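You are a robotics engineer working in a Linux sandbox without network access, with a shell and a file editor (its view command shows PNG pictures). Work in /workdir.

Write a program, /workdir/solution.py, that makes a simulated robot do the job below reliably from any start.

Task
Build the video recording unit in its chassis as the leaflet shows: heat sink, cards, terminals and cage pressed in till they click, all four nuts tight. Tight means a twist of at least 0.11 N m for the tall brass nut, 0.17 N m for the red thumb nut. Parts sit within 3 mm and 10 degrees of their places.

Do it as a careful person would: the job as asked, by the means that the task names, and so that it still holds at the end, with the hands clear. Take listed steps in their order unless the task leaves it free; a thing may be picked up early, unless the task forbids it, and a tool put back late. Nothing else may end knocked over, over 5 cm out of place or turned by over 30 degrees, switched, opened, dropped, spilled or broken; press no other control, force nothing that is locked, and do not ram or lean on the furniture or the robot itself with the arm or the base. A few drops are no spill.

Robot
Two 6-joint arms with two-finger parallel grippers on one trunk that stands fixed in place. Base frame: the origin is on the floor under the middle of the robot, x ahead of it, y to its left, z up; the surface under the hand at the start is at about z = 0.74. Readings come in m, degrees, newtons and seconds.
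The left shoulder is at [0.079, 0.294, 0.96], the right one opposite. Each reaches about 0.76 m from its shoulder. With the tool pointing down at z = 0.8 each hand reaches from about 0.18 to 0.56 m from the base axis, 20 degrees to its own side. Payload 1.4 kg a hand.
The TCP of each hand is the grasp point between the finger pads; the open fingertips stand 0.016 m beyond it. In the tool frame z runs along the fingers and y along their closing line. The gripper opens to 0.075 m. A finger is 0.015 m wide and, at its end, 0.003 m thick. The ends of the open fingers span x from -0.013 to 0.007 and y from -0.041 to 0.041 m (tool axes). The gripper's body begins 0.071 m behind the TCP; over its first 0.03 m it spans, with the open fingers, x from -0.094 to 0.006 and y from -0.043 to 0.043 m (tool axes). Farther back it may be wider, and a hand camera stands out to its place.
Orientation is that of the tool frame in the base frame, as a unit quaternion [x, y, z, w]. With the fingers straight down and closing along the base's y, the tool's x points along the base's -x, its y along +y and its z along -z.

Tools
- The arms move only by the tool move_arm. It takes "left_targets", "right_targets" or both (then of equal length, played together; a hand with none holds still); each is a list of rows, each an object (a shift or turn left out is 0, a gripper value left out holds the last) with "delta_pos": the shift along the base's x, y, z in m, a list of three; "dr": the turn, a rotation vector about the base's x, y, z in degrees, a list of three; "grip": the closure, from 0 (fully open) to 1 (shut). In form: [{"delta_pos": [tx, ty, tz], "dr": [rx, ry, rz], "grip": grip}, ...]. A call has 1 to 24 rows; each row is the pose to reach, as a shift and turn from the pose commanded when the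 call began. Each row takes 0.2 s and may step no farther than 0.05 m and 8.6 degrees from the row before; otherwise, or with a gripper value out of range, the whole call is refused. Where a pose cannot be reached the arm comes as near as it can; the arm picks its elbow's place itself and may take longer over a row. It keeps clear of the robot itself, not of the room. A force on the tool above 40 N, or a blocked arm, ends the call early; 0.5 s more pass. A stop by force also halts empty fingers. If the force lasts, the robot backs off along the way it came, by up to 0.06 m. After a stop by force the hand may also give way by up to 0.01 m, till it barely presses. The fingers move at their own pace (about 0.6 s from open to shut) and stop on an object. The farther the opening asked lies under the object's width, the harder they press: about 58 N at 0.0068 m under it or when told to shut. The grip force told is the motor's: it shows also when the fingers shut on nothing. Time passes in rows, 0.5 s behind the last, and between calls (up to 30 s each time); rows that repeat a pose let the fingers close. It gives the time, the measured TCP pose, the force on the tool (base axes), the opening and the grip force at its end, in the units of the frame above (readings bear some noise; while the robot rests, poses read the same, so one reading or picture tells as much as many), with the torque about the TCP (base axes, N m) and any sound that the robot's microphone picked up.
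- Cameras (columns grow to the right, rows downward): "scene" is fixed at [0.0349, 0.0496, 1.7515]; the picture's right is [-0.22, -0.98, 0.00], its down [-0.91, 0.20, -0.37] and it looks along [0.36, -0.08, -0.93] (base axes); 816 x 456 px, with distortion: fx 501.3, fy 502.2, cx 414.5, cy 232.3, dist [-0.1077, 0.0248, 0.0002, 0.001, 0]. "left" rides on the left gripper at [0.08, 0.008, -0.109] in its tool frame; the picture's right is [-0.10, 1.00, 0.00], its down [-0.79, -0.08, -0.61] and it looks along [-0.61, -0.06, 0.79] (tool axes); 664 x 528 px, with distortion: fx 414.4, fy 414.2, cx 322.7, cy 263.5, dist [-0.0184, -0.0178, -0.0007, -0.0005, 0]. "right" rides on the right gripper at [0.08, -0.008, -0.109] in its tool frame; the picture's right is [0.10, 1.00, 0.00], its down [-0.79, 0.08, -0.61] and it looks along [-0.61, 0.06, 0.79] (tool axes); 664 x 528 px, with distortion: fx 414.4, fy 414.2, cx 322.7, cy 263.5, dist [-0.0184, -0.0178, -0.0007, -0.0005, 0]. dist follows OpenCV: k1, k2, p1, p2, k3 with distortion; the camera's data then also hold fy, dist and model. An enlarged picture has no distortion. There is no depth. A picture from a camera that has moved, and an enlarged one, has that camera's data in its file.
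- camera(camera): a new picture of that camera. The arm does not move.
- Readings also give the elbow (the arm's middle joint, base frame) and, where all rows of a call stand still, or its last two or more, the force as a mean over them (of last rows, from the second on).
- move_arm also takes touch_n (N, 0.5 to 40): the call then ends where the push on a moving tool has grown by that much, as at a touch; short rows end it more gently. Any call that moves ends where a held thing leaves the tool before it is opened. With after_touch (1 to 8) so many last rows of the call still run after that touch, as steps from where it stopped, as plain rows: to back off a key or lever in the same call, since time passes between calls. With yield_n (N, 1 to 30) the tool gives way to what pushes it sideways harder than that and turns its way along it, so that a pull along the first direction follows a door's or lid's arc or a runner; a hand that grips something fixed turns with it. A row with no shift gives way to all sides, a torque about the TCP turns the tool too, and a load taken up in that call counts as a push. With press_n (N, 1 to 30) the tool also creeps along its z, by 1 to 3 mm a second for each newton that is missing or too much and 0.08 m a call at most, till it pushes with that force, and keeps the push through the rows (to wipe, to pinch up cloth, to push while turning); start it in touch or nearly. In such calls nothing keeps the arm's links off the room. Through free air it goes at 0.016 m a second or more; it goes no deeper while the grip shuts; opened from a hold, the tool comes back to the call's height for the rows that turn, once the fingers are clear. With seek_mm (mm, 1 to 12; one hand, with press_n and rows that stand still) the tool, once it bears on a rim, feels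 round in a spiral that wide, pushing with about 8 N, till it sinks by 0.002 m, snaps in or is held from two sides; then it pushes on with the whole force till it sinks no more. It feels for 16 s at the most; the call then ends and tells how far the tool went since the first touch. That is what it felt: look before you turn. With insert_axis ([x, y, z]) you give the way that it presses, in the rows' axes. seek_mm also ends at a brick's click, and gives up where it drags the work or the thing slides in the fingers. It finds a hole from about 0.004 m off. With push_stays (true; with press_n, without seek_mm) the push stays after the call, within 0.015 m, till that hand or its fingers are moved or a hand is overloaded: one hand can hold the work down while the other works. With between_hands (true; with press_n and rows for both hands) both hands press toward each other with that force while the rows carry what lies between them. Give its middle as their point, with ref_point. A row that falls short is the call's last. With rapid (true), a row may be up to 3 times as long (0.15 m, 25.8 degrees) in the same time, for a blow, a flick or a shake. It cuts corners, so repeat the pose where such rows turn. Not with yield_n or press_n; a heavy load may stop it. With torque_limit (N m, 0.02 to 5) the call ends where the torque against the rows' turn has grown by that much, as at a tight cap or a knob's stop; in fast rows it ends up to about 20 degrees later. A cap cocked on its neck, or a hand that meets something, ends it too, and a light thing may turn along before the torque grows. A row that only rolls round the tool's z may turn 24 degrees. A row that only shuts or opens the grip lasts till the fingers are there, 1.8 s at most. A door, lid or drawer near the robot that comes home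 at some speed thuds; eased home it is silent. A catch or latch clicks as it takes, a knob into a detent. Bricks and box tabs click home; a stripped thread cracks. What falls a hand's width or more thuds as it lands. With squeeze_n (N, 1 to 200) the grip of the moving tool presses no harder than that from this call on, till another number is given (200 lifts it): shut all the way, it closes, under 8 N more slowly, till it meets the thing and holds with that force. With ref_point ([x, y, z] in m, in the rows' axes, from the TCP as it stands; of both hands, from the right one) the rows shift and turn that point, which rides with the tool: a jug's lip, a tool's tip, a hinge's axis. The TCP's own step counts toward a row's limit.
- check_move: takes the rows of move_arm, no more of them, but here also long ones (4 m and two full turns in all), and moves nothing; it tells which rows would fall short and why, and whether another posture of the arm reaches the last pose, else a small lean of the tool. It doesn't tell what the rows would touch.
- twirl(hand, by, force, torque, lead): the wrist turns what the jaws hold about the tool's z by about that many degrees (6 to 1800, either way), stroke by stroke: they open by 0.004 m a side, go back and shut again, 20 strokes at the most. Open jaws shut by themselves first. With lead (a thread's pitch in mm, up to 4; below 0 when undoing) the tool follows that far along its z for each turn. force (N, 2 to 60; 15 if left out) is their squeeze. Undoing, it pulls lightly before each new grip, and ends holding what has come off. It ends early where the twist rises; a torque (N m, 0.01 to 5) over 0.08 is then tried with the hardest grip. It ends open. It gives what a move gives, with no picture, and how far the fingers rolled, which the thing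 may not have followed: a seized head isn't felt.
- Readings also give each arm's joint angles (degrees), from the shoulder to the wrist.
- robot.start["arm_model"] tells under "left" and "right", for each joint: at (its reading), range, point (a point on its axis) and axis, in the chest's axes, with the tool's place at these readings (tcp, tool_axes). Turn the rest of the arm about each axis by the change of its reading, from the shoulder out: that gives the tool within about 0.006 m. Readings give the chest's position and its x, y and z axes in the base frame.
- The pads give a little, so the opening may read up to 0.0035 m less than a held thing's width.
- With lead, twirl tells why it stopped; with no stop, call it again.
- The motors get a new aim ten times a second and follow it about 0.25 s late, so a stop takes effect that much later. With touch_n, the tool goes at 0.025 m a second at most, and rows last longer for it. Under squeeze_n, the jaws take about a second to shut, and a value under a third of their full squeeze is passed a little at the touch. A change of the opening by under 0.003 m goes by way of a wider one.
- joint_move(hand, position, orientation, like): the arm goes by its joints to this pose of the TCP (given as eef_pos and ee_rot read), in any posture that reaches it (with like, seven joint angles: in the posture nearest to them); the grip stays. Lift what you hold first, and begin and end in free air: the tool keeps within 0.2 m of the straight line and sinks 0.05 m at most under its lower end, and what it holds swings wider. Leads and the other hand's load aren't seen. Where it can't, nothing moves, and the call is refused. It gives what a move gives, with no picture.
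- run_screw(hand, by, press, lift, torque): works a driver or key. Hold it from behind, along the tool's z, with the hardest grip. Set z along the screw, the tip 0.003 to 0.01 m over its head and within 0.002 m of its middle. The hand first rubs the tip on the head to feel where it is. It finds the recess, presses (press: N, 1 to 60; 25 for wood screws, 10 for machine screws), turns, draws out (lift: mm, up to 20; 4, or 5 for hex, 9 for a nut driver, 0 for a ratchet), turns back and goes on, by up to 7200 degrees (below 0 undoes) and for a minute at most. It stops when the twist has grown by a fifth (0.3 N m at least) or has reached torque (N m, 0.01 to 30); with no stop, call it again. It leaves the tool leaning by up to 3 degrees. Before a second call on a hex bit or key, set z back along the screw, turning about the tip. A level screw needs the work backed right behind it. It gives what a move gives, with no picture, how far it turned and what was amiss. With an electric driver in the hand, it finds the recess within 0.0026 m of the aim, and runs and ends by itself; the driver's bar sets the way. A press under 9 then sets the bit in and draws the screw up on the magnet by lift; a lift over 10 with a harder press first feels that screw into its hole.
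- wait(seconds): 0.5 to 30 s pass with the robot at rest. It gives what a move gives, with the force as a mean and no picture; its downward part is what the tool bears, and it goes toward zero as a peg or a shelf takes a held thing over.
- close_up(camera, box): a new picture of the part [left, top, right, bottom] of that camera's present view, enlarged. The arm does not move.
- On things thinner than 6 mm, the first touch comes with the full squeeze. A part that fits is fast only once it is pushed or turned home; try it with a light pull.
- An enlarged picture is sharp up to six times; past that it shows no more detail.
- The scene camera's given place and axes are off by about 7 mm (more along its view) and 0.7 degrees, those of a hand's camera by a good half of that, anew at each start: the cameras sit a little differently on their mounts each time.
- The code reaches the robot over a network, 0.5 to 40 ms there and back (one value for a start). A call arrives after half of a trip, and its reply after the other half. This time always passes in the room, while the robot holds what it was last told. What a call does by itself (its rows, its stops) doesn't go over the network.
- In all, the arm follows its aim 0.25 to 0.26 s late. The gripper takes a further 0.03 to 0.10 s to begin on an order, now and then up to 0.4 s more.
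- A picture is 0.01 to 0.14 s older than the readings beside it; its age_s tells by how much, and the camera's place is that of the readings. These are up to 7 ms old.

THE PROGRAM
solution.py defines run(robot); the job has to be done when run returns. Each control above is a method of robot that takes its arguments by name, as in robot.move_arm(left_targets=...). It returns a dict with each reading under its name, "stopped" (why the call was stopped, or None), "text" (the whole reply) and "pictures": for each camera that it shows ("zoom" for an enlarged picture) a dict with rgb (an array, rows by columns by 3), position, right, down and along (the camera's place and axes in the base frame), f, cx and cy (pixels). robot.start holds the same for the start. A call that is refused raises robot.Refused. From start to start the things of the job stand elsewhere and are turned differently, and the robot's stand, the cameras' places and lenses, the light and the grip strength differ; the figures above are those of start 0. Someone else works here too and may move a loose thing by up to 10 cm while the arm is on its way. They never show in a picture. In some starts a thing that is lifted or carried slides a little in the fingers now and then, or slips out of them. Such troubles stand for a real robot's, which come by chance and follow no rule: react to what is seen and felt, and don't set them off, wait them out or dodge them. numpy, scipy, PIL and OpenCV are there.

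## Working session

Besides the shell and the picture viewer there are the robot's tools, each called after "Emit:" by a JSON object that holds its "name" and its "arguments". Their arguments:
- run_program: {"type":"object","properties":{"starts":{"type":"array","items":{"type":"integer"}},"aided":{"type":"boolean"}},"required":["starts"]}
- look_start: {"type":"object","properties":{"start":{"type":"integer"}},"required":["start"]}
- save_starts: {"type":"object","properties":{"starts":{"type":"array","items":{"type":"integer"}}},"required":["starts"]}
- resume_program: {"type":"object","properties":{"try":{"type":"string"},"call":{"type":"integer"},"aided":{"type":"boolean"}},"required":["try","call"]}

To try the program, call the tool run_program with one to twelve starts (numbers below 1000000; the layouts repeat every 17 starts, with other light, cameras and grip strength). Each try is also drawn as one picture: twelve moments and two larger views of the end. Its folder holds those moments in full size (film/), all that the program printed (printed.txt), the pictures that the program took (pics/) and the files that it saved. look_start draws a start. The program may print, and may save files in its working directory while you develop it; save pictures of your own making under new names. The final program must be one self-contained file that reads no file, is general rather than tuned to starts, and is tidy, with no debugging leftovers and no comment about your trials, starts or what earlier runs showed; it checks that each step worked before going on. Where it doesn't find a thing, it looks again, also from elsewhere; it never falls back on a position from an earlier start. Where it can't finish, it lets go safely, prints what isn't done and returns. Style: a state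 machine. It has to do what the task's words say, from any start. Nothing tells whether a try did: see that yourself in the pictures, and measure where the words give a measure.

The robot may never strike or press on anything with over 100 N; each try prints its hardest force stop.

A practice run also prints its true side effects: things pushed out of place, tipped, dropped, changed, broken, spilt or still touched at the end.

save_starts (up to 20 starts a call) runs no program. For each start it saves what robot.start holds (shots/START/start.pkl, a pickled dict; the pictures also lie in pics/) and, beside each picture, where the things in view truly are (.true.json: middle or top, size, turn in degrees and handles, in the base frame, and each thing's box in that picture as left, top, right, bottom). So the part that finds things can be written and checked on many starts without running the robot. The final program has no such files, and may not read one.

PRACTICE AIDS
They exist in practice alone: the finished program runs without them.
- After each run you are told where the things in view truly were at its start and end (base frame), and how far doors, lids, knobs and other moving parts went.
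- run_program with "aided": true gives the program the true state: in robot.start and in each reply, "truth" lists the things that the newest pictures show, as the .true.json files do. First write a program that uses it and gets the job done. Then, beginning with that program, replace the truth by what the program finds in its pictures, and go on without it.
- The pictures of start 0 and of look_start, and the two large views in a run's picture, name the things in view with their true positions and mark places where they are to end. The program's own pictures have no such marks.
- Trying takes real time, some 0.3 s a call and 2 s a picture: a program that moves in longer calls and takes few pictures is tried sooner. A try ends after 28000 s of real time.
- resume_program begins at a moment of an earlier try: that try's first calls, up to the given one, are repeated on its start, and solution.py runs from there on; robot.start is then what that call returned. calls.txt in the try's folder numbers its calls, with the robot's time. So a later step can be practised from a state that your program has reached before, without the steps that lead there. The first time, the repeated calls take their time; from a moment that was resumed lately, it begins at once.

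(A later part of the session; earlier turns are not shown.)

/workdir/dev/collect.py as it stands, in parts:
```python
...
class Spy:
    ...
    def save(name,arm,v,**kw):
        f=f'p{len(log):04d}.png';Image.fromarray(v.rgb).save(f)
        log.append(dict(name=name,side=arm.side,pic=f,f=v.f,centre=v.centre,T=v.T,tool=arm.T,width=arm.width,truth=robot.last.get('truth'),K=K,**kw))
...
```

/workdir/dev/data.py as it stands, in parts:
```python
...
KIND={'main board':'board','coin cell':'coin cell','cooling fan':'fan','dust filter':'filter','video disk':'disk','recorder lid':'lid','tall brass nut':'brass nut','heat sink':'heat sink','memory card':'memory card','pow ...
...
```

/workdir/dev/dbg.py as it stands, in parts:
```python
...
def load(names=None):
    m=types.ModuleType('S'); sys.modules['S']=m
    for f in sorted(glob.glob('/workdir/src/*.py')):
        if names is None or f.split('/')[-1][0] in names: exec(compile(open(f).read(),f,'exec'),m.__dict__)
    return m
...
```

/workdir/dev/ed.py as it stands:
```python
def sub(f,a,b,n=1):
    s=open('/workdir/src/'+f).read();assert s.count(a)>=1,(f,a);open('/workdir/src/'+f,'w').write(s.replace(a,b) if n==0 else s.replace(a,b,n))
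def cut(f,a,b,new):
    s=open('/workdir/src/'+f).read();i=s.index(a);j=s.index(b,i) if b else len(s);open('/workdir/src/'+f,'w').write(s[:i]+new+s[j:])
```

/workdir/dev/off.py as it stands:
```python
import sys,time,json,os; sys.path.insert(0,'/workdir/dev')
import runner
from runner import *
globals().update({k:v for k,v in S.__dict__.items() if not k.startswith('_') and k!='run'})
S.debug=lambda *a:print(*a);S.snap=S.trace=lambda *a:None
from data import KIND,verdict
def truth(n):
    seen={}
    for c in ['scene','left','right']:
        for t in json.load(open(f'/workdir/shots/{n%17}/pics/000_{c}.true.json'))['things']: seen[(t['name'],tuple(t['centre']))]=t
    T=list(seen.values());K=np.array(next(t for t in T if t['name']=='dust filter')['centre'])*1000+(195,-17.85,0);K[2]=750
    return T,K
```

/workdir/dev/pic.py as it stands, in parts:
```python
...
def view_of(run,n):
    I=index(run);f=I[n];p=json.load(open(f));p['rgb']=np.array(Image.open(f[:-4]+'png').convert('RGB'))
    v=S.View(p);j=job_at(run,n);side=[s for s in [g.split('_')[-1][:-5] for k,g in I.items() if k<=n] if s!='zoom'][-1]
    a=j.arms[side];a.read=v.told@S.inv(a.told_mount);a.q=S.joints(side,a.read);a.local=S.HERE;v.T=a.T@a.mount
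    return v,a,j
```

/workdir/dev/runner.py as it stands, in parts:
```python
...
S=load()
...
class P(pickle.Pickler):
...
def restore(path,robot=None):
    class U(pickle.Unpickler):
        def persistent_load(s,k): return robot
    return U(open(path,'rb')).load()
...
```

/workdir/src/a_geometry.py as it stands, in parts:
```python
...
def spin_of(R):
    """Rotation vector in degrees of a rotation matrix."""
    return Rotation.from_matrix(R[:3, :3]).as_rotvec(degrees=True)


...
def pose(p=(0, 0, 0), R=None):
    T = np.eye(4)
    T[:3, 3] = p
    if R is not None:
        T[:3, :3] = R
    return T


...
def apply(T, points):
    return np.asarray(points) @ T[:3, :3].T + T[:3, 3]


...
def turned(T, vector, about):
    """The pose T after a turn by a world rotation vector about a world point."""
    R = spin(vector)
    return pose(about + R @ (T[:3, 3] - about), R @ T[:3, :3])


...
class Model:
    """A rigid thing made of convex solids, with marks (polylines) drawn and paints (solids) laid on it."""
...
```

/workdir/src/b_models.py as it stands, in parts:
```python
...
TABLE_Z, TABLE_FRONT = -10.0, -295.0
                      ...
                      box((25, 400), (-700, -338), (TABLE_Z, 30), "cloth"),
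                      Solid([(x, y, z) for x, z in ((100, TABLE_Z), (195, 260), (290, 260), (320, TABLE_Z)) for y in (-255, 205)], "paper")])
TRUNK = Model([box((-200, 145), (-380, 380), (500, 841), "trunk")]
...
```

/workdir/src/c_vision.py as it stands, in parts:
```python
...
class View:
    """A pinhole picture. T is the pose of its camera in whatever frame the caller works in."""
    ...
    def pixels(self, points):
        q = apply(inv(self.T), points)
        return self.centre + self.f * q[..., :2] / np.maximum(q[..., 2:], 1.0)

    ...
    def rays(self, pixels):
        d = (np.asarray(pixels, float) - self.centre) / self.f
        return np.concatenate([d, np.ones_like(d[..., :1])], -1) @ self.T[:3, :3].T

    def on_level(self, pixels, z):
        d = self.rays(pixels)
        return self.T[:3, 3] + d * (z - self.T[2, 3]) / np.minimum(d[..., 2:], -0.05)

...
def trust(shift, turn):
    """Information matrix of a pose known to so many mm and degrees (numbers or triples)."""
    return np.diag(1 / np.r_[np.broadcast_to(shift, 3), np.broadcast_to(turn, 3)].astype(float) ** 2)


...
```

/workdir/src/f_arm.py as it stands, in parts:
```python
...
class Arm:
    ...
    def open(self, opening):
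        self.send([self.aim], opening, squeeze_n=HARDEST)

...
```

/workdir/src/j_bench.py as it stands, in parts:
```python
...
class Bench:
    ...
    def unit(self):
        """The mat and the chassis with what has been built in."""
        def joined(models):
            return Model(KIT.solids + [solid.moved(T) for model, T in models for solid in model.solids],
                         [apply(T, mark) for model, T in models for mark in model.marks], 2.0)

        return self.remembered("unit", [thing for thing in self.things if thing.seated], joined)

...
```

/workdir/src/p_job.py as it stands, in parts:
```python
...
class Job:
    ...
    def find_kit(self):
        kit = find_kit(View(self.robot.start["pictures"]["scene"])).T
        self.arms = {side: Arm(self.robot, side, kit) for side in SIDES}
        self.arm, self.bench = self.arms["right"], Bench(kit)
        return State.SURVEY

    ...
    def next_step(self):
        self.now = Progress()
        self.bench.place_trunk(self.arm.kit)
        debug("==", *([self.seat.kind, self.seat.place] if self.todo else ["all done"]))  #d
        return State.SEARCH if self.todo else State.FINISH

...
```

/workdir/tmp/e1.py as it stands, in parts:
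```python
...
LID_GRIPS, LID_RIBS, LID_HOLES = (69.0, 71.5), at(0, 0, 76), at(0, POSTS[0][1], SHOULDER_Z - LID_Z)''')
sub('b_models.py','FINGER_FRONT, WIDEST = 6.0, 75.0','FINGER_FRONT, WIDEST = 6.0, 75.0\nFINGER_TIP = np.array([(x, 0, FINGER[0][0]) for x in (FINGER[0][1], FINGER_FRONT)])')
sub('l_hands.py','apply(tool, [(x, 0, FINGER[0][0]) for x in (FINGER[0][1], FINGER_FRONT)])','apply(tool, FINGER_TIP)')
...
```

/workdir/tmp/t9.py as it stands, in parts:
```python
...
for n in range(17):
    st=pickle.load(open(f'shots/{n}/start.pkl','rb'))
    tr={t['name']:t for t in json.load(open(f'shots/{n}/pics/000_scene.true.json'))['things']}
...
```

View /workdir/tmp/a.png

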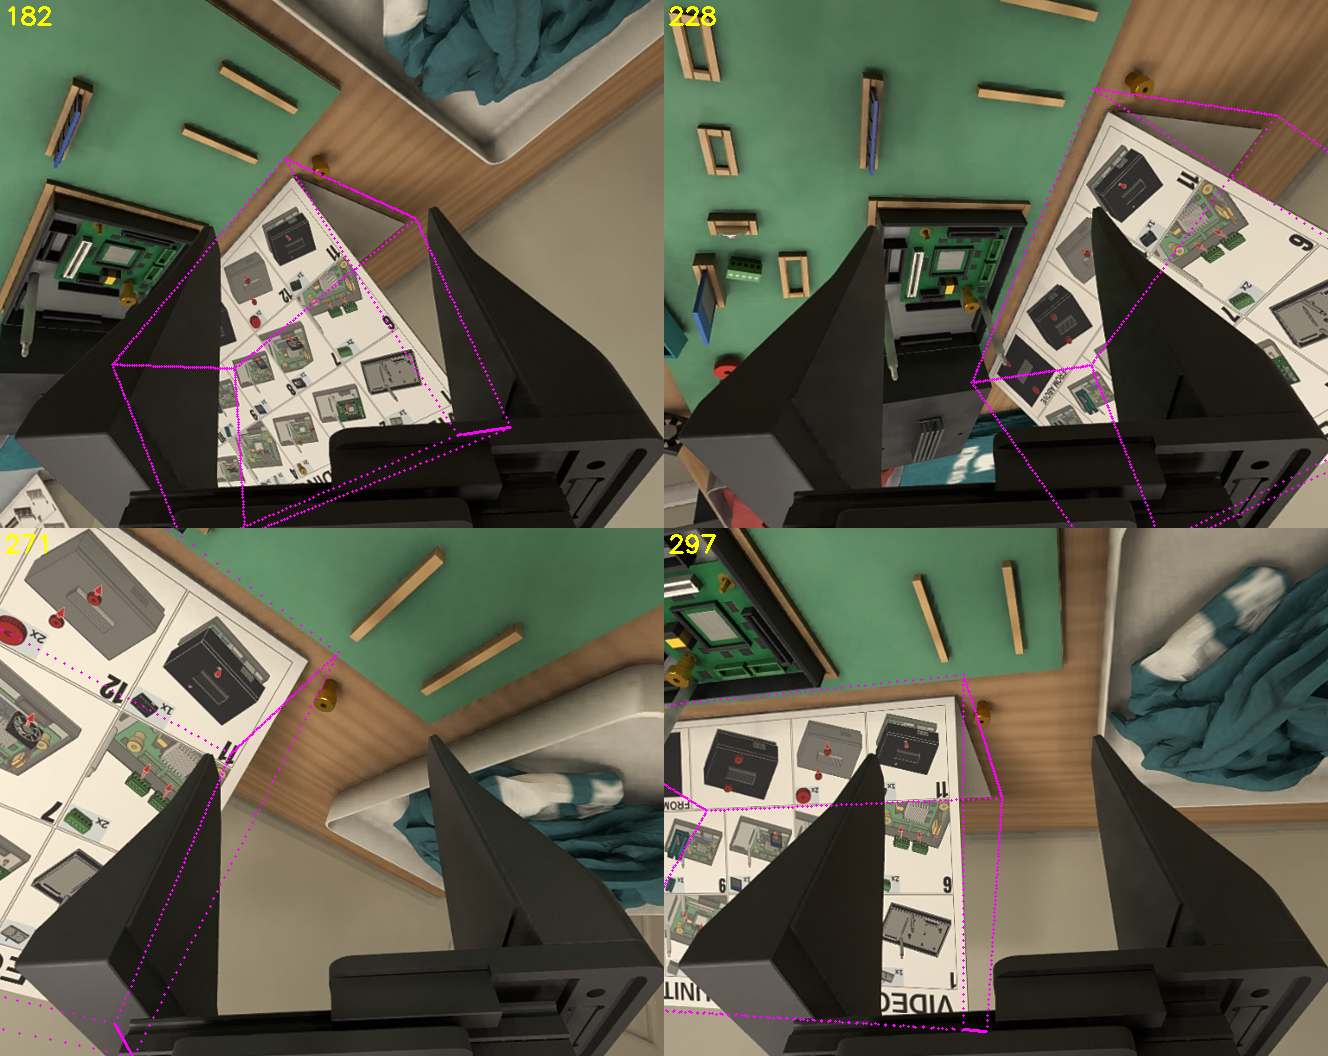

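```bash
cd /workdir; cat > tmp/v.py <<'EOF'
import sys; sys.path.insert(0,'/workdir/dev')
from pic import *
run='027_start19'
V={n:view_of(run,n)[0] for n in (182,228,271,297)}
def tri(obs):
    A=np.zeros((3,3));b=np.zeros(3)
    for n,u in obs:
        d=S.unit(V[n].rays(np.array([u],float))[0]);P=np.eye(3)-np.outer(d,d);A+=P;b+=P@V[n].T[:3,3]
    return np.linalg.solve(A,b)
print(tri([(182,(296,176)),(228,(449,112)),(271,(307,132)),(297,(291,169))]).round(1))
print(tri([(182,(409,226)),(228,(598,128)),(297,(335,269))]).round(1))
for n,u in[(182,(296,176)),(228,(449,112)),(271,(307,132)),(297,(291,169))]: print(V[n].on_level(np.array(u,float),-10).round(1))
for n,u in[(182,(452,402)),(228,(660,232)),(271,(222,281)),(297,(305,487))]:
    e=V[n].T[:3,3];d=V[n].rays(np.array([u],float))[0]
    print(n,[(e+d*(y-e[1])/d[1]).round() for y in(196,199,202)])
EOF
python tmp/v.py
```

```text
[124.2 191.3  -8. ]
[292.8 201.7   6.4]
[125.  191.7 -10. ]
[128.5 188.3 -10. ]
[124.2 192.5 -10. ]
[126.  190.1 -10. ]
182 [array([224., 196., 231.]), array([219., 199., 232.]), array([214., 202., 233.])]
228 [array([193., 196., 157.]), array([184., 199., 160.]), array([176., 202., 164.])]
271 [array([203., 196.,  93.]), array([217., 199.,  88.]), array([231., 202.,  84.])]
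297 [array([251., 196., 248.]), array([238., 199., 249.]), array([224., 202., 249.])]
```

```bash
cd /workdir; cat > tmp/g.py <<'EOF'
import sys; sys.path.insert(0,'/workdir/dev')
from off import *
from builtins import print
for n in range(17):
    T,K=truth(n)
    print(n,[(t['name'],(np.array(t['centre'])*1000-K).round(1).tolist(),t.get('yaw'),t.get('size')) for t in T if t['name'] not in KIND and ('leaf' in t['name'] or 'instr' in t['name'] or 'sheet' in t['name'])][:1])
print({t['name'] for t in T})
EOF
python tmp/g.py
```

```text
0 []
1 []
2 []
3 []
4 []
5 []
6 []
7 []
8 []
9 []
10 []
11 []
12 []
13 []
14 []
15 []
16 []
{'main board', 'dust filter', 'power card', 'alarm terminal', 'coin cell', 'cooling fan', 'red thumb nut', 'video disk', 'recorder lid', 'tall brass nut', 'heat sink', 'disk cage', 'memory card'}
```

```bash
cd /workdir; ls shots; cat > tmp/g.py <<'EOF'
import sys; sys.path.insert(0,'/workdir/dev')
from off import *
from builtins import print
ims=[]
for n in (0,1,2,3,4,5,6,7,10,13,14):
    st=pickle.load(open(f'shots/{n}/start.pkl','rb'));v=View(st['pictures']['scene']);K=find_kit(v).T
    G=np.stack(np.meshgrid(np.arange(150,90,-0.5),np.arange(260,-280,-0.5),[-10.],indexing='ij'),-1)[:,:,0]
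    im=cv2.remap(v.rgb,np.float32(v.pixels(apply(K,G.reshape(-1,3))).reshape(*G.shape[:2],2)),None,cv2.INTER_CUBIC)
    for y in(205,190,-190,-255): im[::4,int((260-y)*2)]=(255,0,255)
    for x in(100,120): im[int((150-x)*2),::6]=(255,0,255)
    cv2.putText(im,str(n),(4,24),0,.8,(0,0,255),2);ims.append(im)
Image.fromarray(np.vstack(ims)).save('/workdir/tmp/a.png')
EOF
python tmp/g.py
```

```text
0
1
10
11
12
13
14
15
16
2
3
4
5
6
7
8
9
```

View /workdir/tmp/a.png

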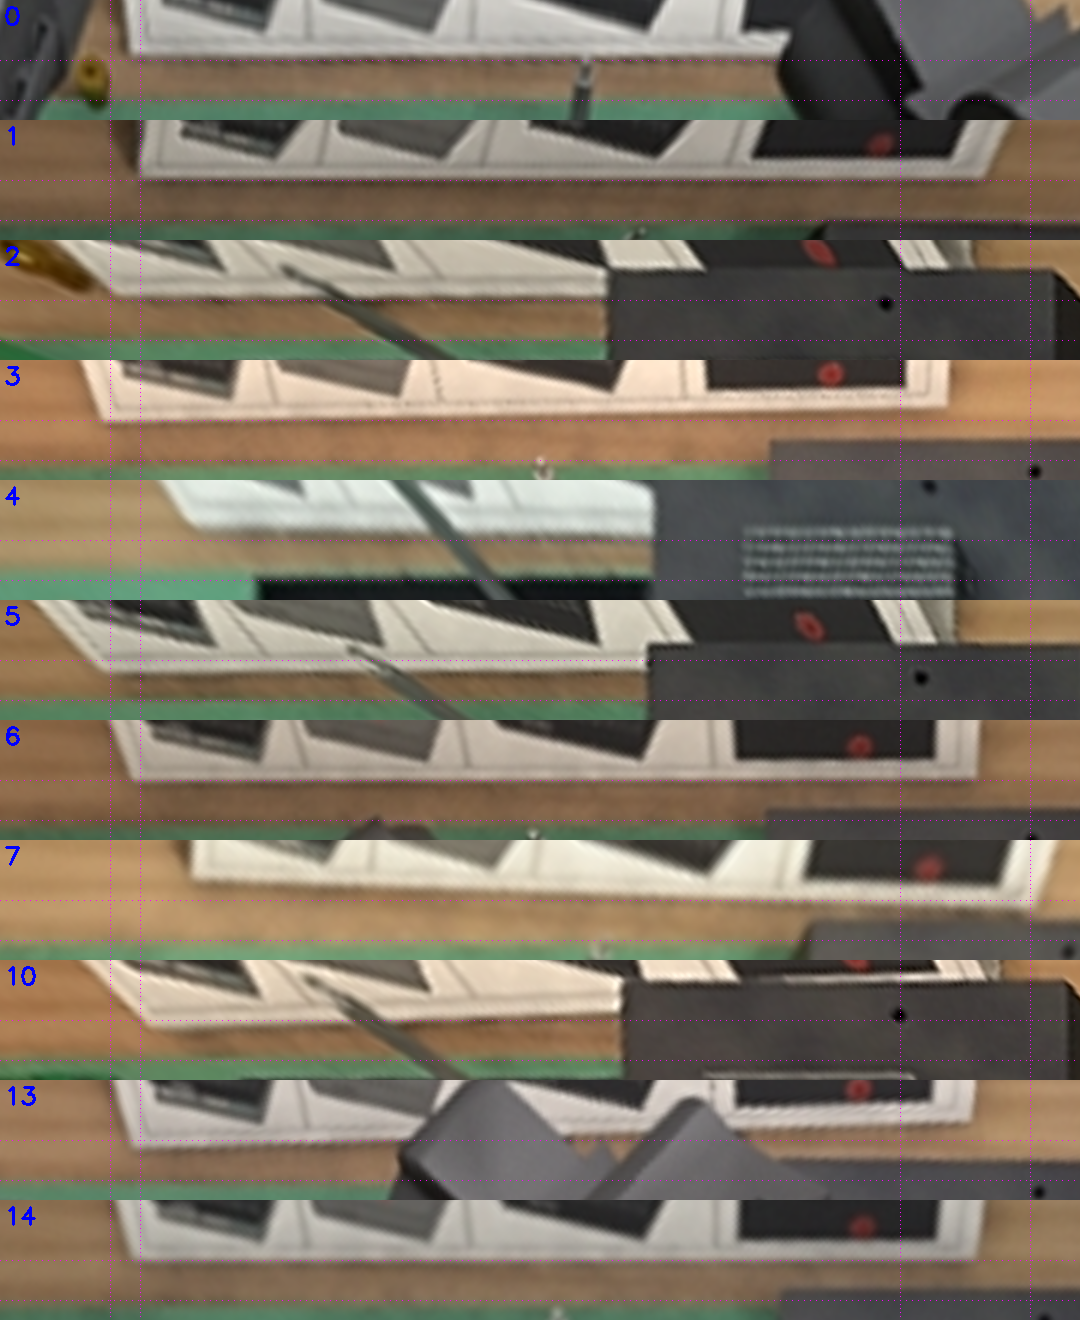

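```bash
cd /workdir; cat > tmp/e3.py <<'EOF'
from ed import *
sub('b_models.py','((100, TABLE_Z), (195, 260), (290, 260), (320, TABLE_Z)) for y in (-255, 205)','((117, TABLE_Z), (218, 260), (290, 260), (320, TABLE_Z)) for y in (-235, 196)')
EOF
PYTHONPATH=dev python tmp/e3.py; (OVER=14 timeout 560 python dev/pt.py 1,2,7,0,3 > tmp/pt_a.txt 2>&1 &) ; OVER=14 timeout 560 python dev/pt.py 4,5,8,11,12,13,15 > tmp/pt_b.txt 2>&1; cat tmp/pt_a.txt tmp/pt_b.txt | cut -c1-900
```

```text
== 1 [50. 50.] 3coin[16l w3 0>30 e59/21 s67] 5powe[32l w42 6>5 e93/115 s31 grou[-252.  381.]; 20l w42 44>45 e115/72 s8 powe[-170.  263.]; 3l w10 29>29 e117/35 s67] 7term[48r w10 64>26 e24/45 s11 ask3 grou[-228.   45.]; 22l~2 w24 36>36 e87/24 s73] 14lid[51r w28 19>14 e33/51 s22 ask11 grou[-160. -178.]; 33l~2 w28 66>66 e76/31 s103] 128s
== 2 [  50. -100.] 0boar[25l w18 47>48 e66/27 s85 grou[-132.  -72.]; 6r w12 30>30 e103/37 s67] 5powe[46l w32 14>0 e97/77 s37 grou[-148.  375.]; 22l w42 32>54 e97/99 s92 powe[-170.  263.]; 6r w10 39>39 e34/35 s76] 6memo[17r~2 w54 32>33 e34/55 s70] 7term[33r w10 2>2 e55/70 s34 grou[-150. -275.]; 24r~2 w24 39>39 e108/27 s76] term? 14lid[42r w28 17>14 e25/83 s52 ask7 grou[-160. -150.]; 27r~2 w28 36>36 e82/17 s6] 96s
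== 7 [50. 50.] 3coin[15l w3 0>30 e61/25 s67] 7term[37l w24 48>38 e70/112 s3 grou[-190.  358.]; 22l~2 w24 36>36 e109/28 s73] 8term[19l w24 11>11 e98/98 s25 grou[-223.  330.]; 11l w24 32>57 e109/64 s94] 14lid[50r w28 18>14 e31/84 s22 ask12 grou[-160. -210.]; 31l w28 63>63 e68/21 s100] 112s
== 0 [0. 0.] 7term[19l~2 w24 30>30 e126/26 s67] 14lid[17r w28 9>9 e47/84 s28 grou[-160. -205.]; 11l w28 50>50 e55/38 s88] 64s
== 4 [   0. -100.] 0boar[18r~2 w18 33>33 e36/41 s70] 7term[18r~2 w24 29>30 e78/32 s67] term? 76s
== 5 [  0. -50.] 5powe[19l w42 9>8 e72/126 s28 grou[-252.  326.]; 10l w42 32>57 e116/39 s94] 7term[22r~2 w24 39>36 e111/32 s74] 60s
== 8 [  0. -50.] 7term[21r~2 w24 35>36 e43/35 s73] 59s
== 11 [-50. 100.] 1bras[14l w16 50>50 e98/54 s88] 7term[40l w18 0>0 e120/87 s37 grou[-96. 405.]; 15l w24 50>36 e131/110 s3 grou[-140.  338.]; 2l w10 21>21 e114/31 s58] 8term[19l w24 11>11 e91/97 s25 grou[-143.  347.]; 12l w24 32>57 e94/97 s94] 57s
== 12 [-50.   0.] 7term[33l w10 35>51 e110/125 s88 grou[-225.  109.]; 17l w10 39>47 e73/109 s85 grou[-233. -120.]; 4l w10 30>30 e84/27 s67] 41s
== 13 [-100.   50.] 5powe[36l w32 2>14 e115/92 s23 grou[-174.  410.]; 12l w42 44>45 e123/81 s7] 50s
== 15 [   0. -100.] 0boar[22l w12 14>14 e25/102 s22 grou[-220.  348.]; 10r w12 36>36 e32/71 s73] heat? 7term[17r~2 w24 30>30 e88/37 s67] 62s
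```

```bash
cd /workdir; sed -n '/^def trust/,/^def evidence/p' src/c_vision.py | head -120; grep -n "TRUNK" src/*.py | cut -c1-170
```

```text
def trust(shift, turn):
    """Information matrix of a pose known to so many mm and degrees (numbers or triples)."""
    return np.diag(1 / np.r_[np.broadcast_to(shift, 3), np.broadcast_to(turn, 3)].astype(float) ** 2)


class Fit:
    """A pose, the share of the model's edges found there, their number and the information on the pose:
    in all, and from the pictures alone."""

    def __init__(self, T, score=0.0, count=0, info=None, seen=None):
        self.T, self.score, self.count, self.info, self.seen = T, score, count, info, seen


def fit(model, views, T, prior, blurs=(2.0, 1.0, 0.5, 0.25), covers=(), about=None, anchor=None, most=600):
    """Pulls a model onto the edges in the views, from far (blurs, in mm) to near.

    prior is the information on the pose anchor (T if none), for shifts of and turns about the point about.
    Edges may show a little outside or inside their places, so in each view the model may seem farther or nearer.
    """
    anchor = T if anchor is None else anchor
    local = model.middle if about is None else apply(inv(T), about)
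    result, farther = Fit(T, info=prior), np.zeros(len(views))
    for blur in blurs:
        groups = []
        for k, view in enumerate(views):
            p, t = seen_edges(model, T, view, covers, most)
            if len(p) > 3:
                ray = (apply(T, p.mean(0)) - view.T[:3, 3]) * EDGE_BIAS / max(np.linalg.norm(p.std(0)), 6)
                world = apply(T, p) + farther[k] * ray
                pixels, normals = image_normals(view, world, t @ T[:3, :3].T)
                sigma = max(blur * view.f / np.median(apply(inv(view.T), world)[:, 2]), 0.7)
                groups.append((k, ray, p, pixels, normals, sigma, view.crossings(pixels, normals, 3 * sigma)))
        if not groups:
            return Fit(T, info=prior)
        for _ in range(5):
            centre, found = apply(T, local), []
            H = block_diag(prior, np.eye(len(views)))
            b = -H @ np.r_[centre - apply(anchor, local), spin_of(T[:3, :3] @ anchor[:3, :3].T), farther]
            for k, ray, p, pixels, normals, sigma, (offsets, strengths) in groups:
                world = apply(T, p) + farther[k] * ray
                now = ((views[k].pixels(world) - pixels) * normals).sum(1)
                way, weight = nearest_crossing(offsets, strengths, now, sigma)
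                J = pixel_rates(views[k], world, normals, centre + farther[k] * ray)
                J = np.c_[J, np.outer(J[:, :3] @ ray, np.arange(len(views)) == k)]
                w = weight / (1.5 * sigma) ** 2 * min(1.0, 150 / len(p))
                H += J.T @ (J * w[:, None])
                b += J.T @ (w * way)
                found.append((strengths * np.exp(-0.5 * ((offsets - now[:, None]) / (1.3 * sigma)) ** 2)).max(1))
            step = 1.3 * np.linalg.solve(H, b)
            T, farther = shifted(turned(T, step[3:6], centre), step[:3]), farther + step[6:]
        shares = np.concatenate([uncrowded(pixels, 2 * sigma) for _, _, _, pixels, _, sigma, _ in groups])
        info = H[:6, :6] - H[:6, 6:] @ np.linalg.solve(H[6:, 6:], H[6:, :6])
        result = Fit(T, float(np.average(np.concatenate(found), weights=shares)), len(shares), info, info - prior)
    return result


def evidence(model, found, view, covers):
src/b_models.py:108:TRUNK = Model([box((-200, 145), (-380, 380), (500, 841), "trunk")]
src/b_models.py:110:TRUNK_EDGE = (165.0, 862.0)
src/b_models.py:111:TRUNK_SEEN = Model([box((-200, TRUNK_EDGE[0]), (-360, 360), (700, TRUNK_EDGE[1]), "trunk")])
src/d_kinematics.py:10:TRUNK_ZONE = (162.0, 852.0)
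src/d_kinematics.py:42:    room = (R[:, 0] @ corners.T).min(1) + p[:, 0] - TRUNK_ZONE[0]
src/d_kinematics.py:45:    room[near] = np.maximum(x - TRUNK_ZONE[0], z - TRUNK_ZONE[1]).min(1)
src/j_bench.py:111:                               lambda models: Relief([*models, (TRUNK, self.trunk)]))
src/j_bench.py:116:                               lambda models: Relief([*models, (FOG, HERE), (TRUNK, self.trunk)]))
src/j_bench.py:129:        for model, T in [(CHASSIS, HERE), (FIXTURES, HERE), (TRUNK_SEEN, self.trunk)] + [
src/j_bench.py:151:        return [(CHASSIS, HERE), (SURROUNDINGS, HERE), (TRUNK_SEEN, self.trunk)] + [(thing.model, thing.T) for thing in self.things]
src/j_bench.py:188:        taken = silhouettes(view, [*arm.cover(), (OFF_TABLE, HERE), (SURROUNDINGS, HERE), (TRUNK_SEEN, self.trunk)]
src/k_plan.py:124:    return (eye[..., 0] < TRUNK_EDGE[0]) & (np.cross(tip - eye, at(TRUNK_EDGE[0], 0, TRUNK_EDGE[1] + 5) - eye)[..., 1] < 0)
```

```bash
cd /workdir; cat > tmp/g.py <<'EOF'
import sys; sys.path.insert(0,'/workdir/dev')
from off import *
from builtins import print
for d in sorted(glob.glob('runs/02[67]_start*')):
    n=int(d.split('start')[1]);T,K=truth(n);K=np.r_[np.round((K[:2]-(560,-13))/50)*50+(560,-13),750]
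    f=sorted(glob.glob(d+'/states/*next_step.pkl'))
    j0,j1=restore(f[0]),restore(f[-1])
    g=j0.arms['left'].calibration.guess
    e=lambda T:np.r_[T[:3,3]-K,spin_of(T)[2]].round(0)
    print(d[5:],'scene',np.r_[g[9:12]+KIT_NEAR-K,g[14]].round(),'first',*[e(a.kit) for a in j0.arms.values()],'last',*[e(a.kit) for a in j1.arms.values()])
EOF
python tmp/g.py
```

```text
026_start0 scene [ 6. 11.  7. -0.] first [-13.   4.   3.   0.] [ 4. -2.  6.  0.] last [-13.   3.  -6.   0.] [ 6. -0.  0.  0.]
026_start1 scene [ 7. -4. -1. -0.] first [-13.  -1.  -2.  -0.] [ 7. -4. -1. -0.] last [-12.  -1.  -3.  -0.] [-5.  1. -2. -0.]
026_start10 scene [-6. -7.  2.  0.] first [-9. -1.  1. -0.] [-6. -7.  2.  0.] last [-8. -2.  4. -0.] [-6.  5.  1.  0.]
026_start11 scene [ -6. -13. -10.  -1.] first [ 1. -8. -3. -1.] [ -6. -13. -10.  -1.] last [ 2. -9. -3. -1.] [ 5. -5.  4. -1.]
026_start12 scene [12.  7.  4.  0.] first [-3.  2. -1.  0.] [12.  7.  4.  0.] last [-4.  2.  0.  0.] [10.  7.  4.  1.]
026_start13 scene [ 7. 22.  2.  0.] first [-5. 11. -1.  1.] [ 7. 22.  2.  0.] last [-6. 10. -4.  1.] [ 3. -1. -1.  0.]
026_start14 scene [ -4.   1. -10.   1.] first [-19.   2.  -3.   0.] [ -4.   1. -10.   1.] last [-19.  -4.  -4.  -0.] [-7.  4. -5.  0.]
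026_start2 scene [ 1. 14.  0. -0.] first [-20.   5.  -5.   0.] [-12.   4.   1.   0.] last [-15.  -2. -14.  -0.] [-349.  372.   12.   51.]
026_start4 scene [-2.  5. 10.  0.] first [-5.  1.  6.  0.] [-0.  4.  5.  0.] last [-5. -0.  3.  0.] [ 25. -84. -10. -10.]
026_start5 scene [-7.  4.  4.  0.] first [-7.  6.  2.  0.] [-9.  4.  3.  0.] last [-5.  5.  2.  0.] [-11.   3.  -1.   0.]
026_start6 scene [ -6. -16.   6.  -0.] first [-11.  -1.   2.  -0.] [ 3. -4.  5. -0.] last [-11.  -1.  -3.  -0.] [ 1. -6. -5. -0.]
026_start7 scene [-10.  26.  -9.   1.] first [-13.   6.  -9.   1.] [-10.  26.  -9.   1.] last [-14.   5.  -9.   1.] [-7.  4. -6.  1.]
027_start15 scene [18.  1.  5.  0.] first [-4.  9.  3.  1.] [-10.   6.   4.   0.] last [-2.  8.  2.  0.] [-13.   4.   1.   0.]
027_start16 scene [ 2.  3. 12. -0.] first [-1.  1.  7.  0.] [12.  2.  8.  0.] last [-0.  2.  1. -0.] [10.  3.  0.  0.]
027_start18 scene [ 2. 11. -8.  0.] first [-9.  1. -7.  0.] [ 2. 11. -8.  0.] last [-10.   3.  -4.   0.] [-8.  4.  3.  0.]
027_start19 scene [-1. 15.  9.  0.] first [-21.   7.   4.   0.] [-12.   3.   4.   0.] last [-19.   2.   3.  -0.] [-12.   2.  -3.   0.]
027_start21 scene [-8.  2.  6.  0.] first [-4. -1.  2.  0.] [-3.  3.  1.  0.] last [-4. -2.  0.  0.] [-5.  3. -4.  0.]
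027_start22 scene [  6. -17.  11.  -0.] first [-8.  2.  7. -0.] [-5. -4.  4. -0.] last [-8.  1.  4. -0.] [-9. -2.  3. -0.]
027_start23 scene [-3. 11. -1. -0.] first [-9.  3. -2.  0.] [-3. 11. -1. -0.] last [-9.  3. -1.  0.] [-1. -3. -2.  0.]
027_start24 scene [ -9.  -8. -12.  -0.] first [-16.  -4.  -4.  -0.] [ -9.  -8. -12.  -0.] last [-17.  -4.  -3.  -0.] [-0. -5. -2. -0.]
027_start3 scene [-15.   0.   1.   0.] first [-12.   5.  -4.   1.] [18.  6.  3.  1.] last [-13.   6.  -3.   1.] [21. 10.  0.  1.]
027_start30 scene [ 3. -8.  1. -1.] first [-10.   5.  -1.  -0.] [ 8. -7.  2. -0.] last [-9.  4. -4. -0.] [10. -6.  1. -1.]
027_start8 scene [-14.  13.  10.   0.] first [-15.   3.   8.  -0.] [21.  1.  7.  1.] last [-15.   1.  -1.   0.] [20.  3. -3.  1.]
027_start9 scene [ 5. 14.  2.  0.] first [-2.  4. -0.  0.] [15.  5.  4.  1.] last [-4.  3. -2.  0.] [ 14.   7. -10.   0.]
```

```bash
cd /workdir; cat > tmp/g.py <<'EOF'
import sys; sys.path.insert(0,'/workdir/dev')
from off import *
from builtins import print
LINE=Model([box((-1,1),(-1,1),(0,1),"trunk",False)],[np.array([(162.,y,857) for y in (-230,230)])],2.0);LINE.middle=at(162,0,857)
out=[]
for d in sorted(glob.glob('runs/02[67]_start*')):
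    n=int(d.split('start')[1]);T,K=truth(n);K=np.r_[np.round((K[:2]-(560,-13))/50)*50+(560,-13),750]
    f=glob.glob(d+'/pics/000*scene.json')[0];p=json.load(open(f));p['rgb']=np.array(Image.open(f[:-4]+'png').convert('RGB'));v=View(p)
    k=find_kit(v);eye=v.T[:3,3]
    e=lambda T:np.r_[T[:3,3]-K,spin_of(T)[2]].round(0)
    fits=[fit(LINE,[v],turned(HERE,a*Y,eye),trust(5,.7),(5,3,2),about=eye,anchor=HERE) for a in(-1.4,-.7,0,.7,1.4)]
    b=max(fits,key=lambda f:f.score)
    c=inv(b.T)@k.T;c2=pose(inv(b.T)[:3,:3]@(k.T[:3,3]-eye)+apply(inv(b.T),eye));w=c2[:3,3]-eye;w=eye+w*(750-eye[2])/w[2]
    print(d[5:],'%.2f'%k.score,e(k.T),'edge %.2f'%b.score,e(c),(w-K).round())
EOF
python tmp/g.py
```

```text
026_start0 0.60 [ 6. 11.  7. -0.] edge 0.83 [-1. 12.  4. -0.] [ 1. 12.  0.]
026_start1 0.47 [ 7. -4. -1. -0.] edge 0.57 [-1. -4. -3. -0.] [-2. -3.  0.]
026_start10 0.57 [-6. -7.  2.  0.] edge 0.75 [-36.  -6. -11.   0.] [-42. -18.   0.]
026_start11 0.59 [ -6. -13. -10.  -1.] edge 0.95 [-47.  -9. -22.  -0.] [-54. -12.   0.]
026_start12 0.41 [12.  7.  4.  0.] edge 0.79 [-2.  5. -2. -0.] [-2.  5.  0.]
026_start13 0.43 [ 7. 22.  2.  0.] edge 0.80 [-3. 21. -1.  0.] [-3. 20.  0.]
026_start14 0.47 [ -4.   1. -10.   1.] edge 0.83 [ -2.  -4. -10.  -0.] [-5. -5.  0.]
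026_start2 0.59 [ 1. 14.  0. -0.] edge 0.95 [-11.  15.  -4.  -0.] [-13.  10.   0.]
026_start4 0.62 [-2.  6.  9.  0.] edge 0.23 [-5.  4.  5. -0.] [-0.  9.  0.]
026_start5 0.58 [-7.  4.  4.  0.] edge 0.92 [-2.  1.  4.  0.] [1. 5. 0.]
026_start6 0.42 [ -6. -16.   6.  -0.] edge 0.53 [ -3. -18.   7.  -1.] [ -1. -17.   0.]
026_start7 0.59 [-10.  26.  -9.   1.] edge 0.76 [ 0. 19. -4.  0.] [-2. 20.  0.]
027_start15 0.62 [18.  1.  5.  0.] edge 0.88 [ 1. -1. -2.  0.] [ 0. -0.  0.]
027_start16 0.57 [ 2.  3. 12. -0.] edge 0.96 [-15.   4.  10.  -0.] [-11.  17.   0.]
027_start18 0.59 [ 2. 11. -8.  0.] edge 0.67 [-2.  8. -9. -0.] [-5. 11.  0.]
027_start19 0.56 [-1. 15.  9.  0.] edge 0.98 [-1. 14.  9. -0.] [ 5. 24.  0.]
027_start21 0.61 [-8.  2.  6.  0.] edge 0.27 [-7. 10. 12.  2.] [ 4. 22.  0.]
027_start22 0.58 [  6. -17.  11.  -0.] edge 0.24 [ -5. -14.   5.   0.] [-1. -8.  0.]
027_start23 0.64 [-3. 11. -1. -0.] edge 0.89 [-7. 12. -3. -0.] [-8. 14.  0.]
027_start24 0.65 [ -9.  -8. -12.  -0.] edge 0.97 [ -3.  -5. -10.   0.] [-6. -7.  0.]
027_start3 0.38 [-15.   0.   1.   0.] edge 0.83 [-1. -2.  5. -0.] [ 1. -2.  0.]
027_start30 0.46 [ 3. -8.  1. -1.] edge 0.76 [-1. -5. -0.  0.] [-2. -5.  0.]
027_start8 0.60 [-14.  13.  10.   0.] edge 0.89 [-11.  10.   9.  -0.] [-4. 26.  0.]
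027_start9 0.45 [ 5. 14.  2.  0.] edge 0.55 [ 0. 12.  0.  0.] [ 0. 12.  0.]
```

```bash
cd /workdir; awk '/== fan/{p=1} p' runs/027_start30/debug.txt | grep -E "rummage.*: 0\.[6-9]|located|plan |seen |TROUBLE|lead fan|GIVE|== " | cut -c1-140 | head -60
```

```text
 692 1149.5 == fan [-48.  40.   6.]
 723 1184.3   rummage fan at [ 42. -68.  41.]: 0.67 c0.72 s0.69
 730 1201.4   located 0.75 c0.00 s0.00 at [ 66.7 -55.8 -16.9] up [-0.03  0.    1.  ]
 730 1201.4 plan 5.9 right w10 lean 30>30 onto seat [ 67. -56.   3.] > [-48.  40.   6.]
 733 1207.9   seen 0.79 c-0.27 s0.34 moved 0.7 0.2
 736 1212.1   lead fan at [  18. -118.    8.]: 0.83 c0.56 s0.63
 736 1212.1 plan 2.0 right w40 lean 28>15 onto seat [ 18. -94.  23.] > [-48.  40.   6.]
 739 1215.6   seen 0.86 c0.91 s0.08 moved 7.8 6.1
 743 1221.1 TROUBLE in grip: the fingers did not close on the fan
 745 1223.6 plan 1.1 right w40 lean 24>15 onto seat [ 12. -88.  23.] > [-48.  40.   6.]
 747 1223.6   seen 0.89 c0.83 s0.72 moved 56.8 47.6
 747 1223.6 plan 23.8 right w40 lean 26>30 onto ground [  8. -32.  13.] > [-98.  48.  -0.]
 747 1223.6   slow plan 12.5
 751 1240.5   seen 0.81 c0.84 s1.00 moved 12.9 10.4
 751 1240.5 plan 8.3 right w40 lean 26>21 onto ground [  9. -39.  24.] > [-215.  102.   -0.]
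 756 1247.5   seen 0.37 c0.36 s0.60 moved 42.0 74.0
 763 1258.9   rummage fan at [  5. -40.  14.]: 0.70 c0.76 s1.00
 770 1272.1   located 0.27 c0.24 s0.15 at [74.2 38.5  8.8] up [0.97 0.23 0.07]
 776 1281.3   rummage fan at [ 15. -20.  20.]: 0.71 c0.67 s1.00
 784 1297.1   located 0.39 c0.76 s0.27 at [17.2 27.7 14.2] up [-0.19  0.87  0.45]
 787 1301.0   lead fan at [ -20. -118.    8.]: 0.61 c-0.08 s0.91
 793 1310.0   rummage fan at [  8. -12.  14.]: 0.76 c0.83 s1.00
 801 1322.7   located 0.39 c0.59 s1.00 at [ 14.3 -23.8  20.2] up [0.01 0.77 0.64]
 807 1334.0   lead fan at [ -15. -118.    8.]: 0.41 c0.78 s0.82
 808 1334.0   rummage fan at [  8. -18.  14.]: 0.74 c0.68 s1.00
 809 1334.0   rummage fan at [-15.   2.  14.]: 0.61 c0.65 s0.98
 810 1334.0   rummage fan at [-10. -40.  14.]: 0.75 c0.67 s1.00
 811 1334.0   rummage fan at [15. 10. 14.]: 0.77 c0.72 s0.97
 812 1334.0   rummage fan at [-45. -28.  14.]: 0.83 c0.81 s0.88
 820 1353.0   located 0.47 c0.65 s0.24 at [-57.9 -70.9 -11.1] up [-0.06 -0.05  1.  ]
 826 1360.9   rummage fan at [-42. -42.  14.]: 0.71 c0.55 s0.87
 833 1369.1   located 0.46 c0.61 s0.26 at [-59.9 -48.   -9.7] up [0.03 0.   1.  ]
 836 1373.3   lead fan at [ -18. -118.    8.]: 0.67 c-0.23 s0.87
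 843 1379.5   rummage fan at [-72.  -8.  14.]: 0.87 c0.00 s0.00
 845 1379.5   rummage fan at [-10. -50.  14.]: 0.69 c0.88 s1.00
 853 1398.4   located 0.36 c0.85 s0.16 at [ 10.8 -15.8  -9.2] up [-0.57  0.38  0.73]
 856 1403.0   lead fan at [ -20. -118.    8.]: 0.72 c0.49 s0.86
 856 1403.0 plan 3.9 left w10 lean 27>6 onto seat [-19. -94.  26.] > [-48.  40.   6.]
 861 1415.5   seen 0.80 c-0.21 s0.80 moved 6.5 10.6
 866 1424.3   rummage fan at [ -10. -100.   14.]: 0.81 c0.26 s0.97
 874 1440.2   located 0.30 c0.67 s0.86 at [-23.3 -90.8  11. ] up [0.01 0.63 0.78]
 879 1450.0   rummage fan at [-40. -98.  14.]: 0.78 c0.50 s0.67
 886 1463.7   located 0.58 c-0.24 s0.76 at [-24.9 -98.   19.7] up [ 0.01  1.   -0.02]
 892 1473.3   rummage fan at [-30. -88.  14.]: 0.67 c0.70 s1.00
 899 1481.7   located 0.55 c0.49 s0.46 at [-61.  -49.9  -9.3] up [-0.06  0.01  1.  ]
 899 1481.7 plan 1.7 left w10 lean 7>6 onto seat [-60. -50.  11.] > [-48.  40.   6.]
 903 1487.5   seen 0.77 c0.00 s0.00 moved 0.3 1.4
 906 1491.7 TROUBLE in grip: the fingers did not close on the fan
 917 1507.3   located 0.35 c0.52 s0.25 at [-57.7 -87.2  -9.4] up [-0.02  0.37  0.93]
 923 1518.8   rummage fan at [-52. -50.  14.]: 0.68 c0.86 s0.90
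 933 1536.8   located 0.51 c0.86 s0.03 at [-60.9 -80.7 -19.1] up [0.   0.48 0.88]
 933 1536.8 plan 4.4 left w10 lean 5>24 onto seat [-61. -71.  -2.] > [-48.  40.   6.]
 936 1541.6   seen 0.17 c0.00 s0.00 moved 0.3 0.2
 947 1558.6 TROUBLE in carry: the arm was stopped on its way
 956 1569.8   lead fan at [ 80. -58.   8.]: 0.66 c0.78 s1.00
 956 1569.8 plan 6.6 left w40 lean 20>0 onto seat [ 88. -60.  23.] > [-48.  40.   6.]
 960 1574.7   seen 0.73 c0.79 s1.00 moved 6.4 17.6
 960 1574.7 plan 11.9 left w40 lean 24>15 onto seat [ 93. -59.  26.] > [-48.  40.   6.]
 964 1580.3   seen 0.48 c0.78 s1.00 moved 3.5 4.2
 968 1585.7   lead fan at [ 82. -62.   8.]: 0.72 c0.77 s1.00
```

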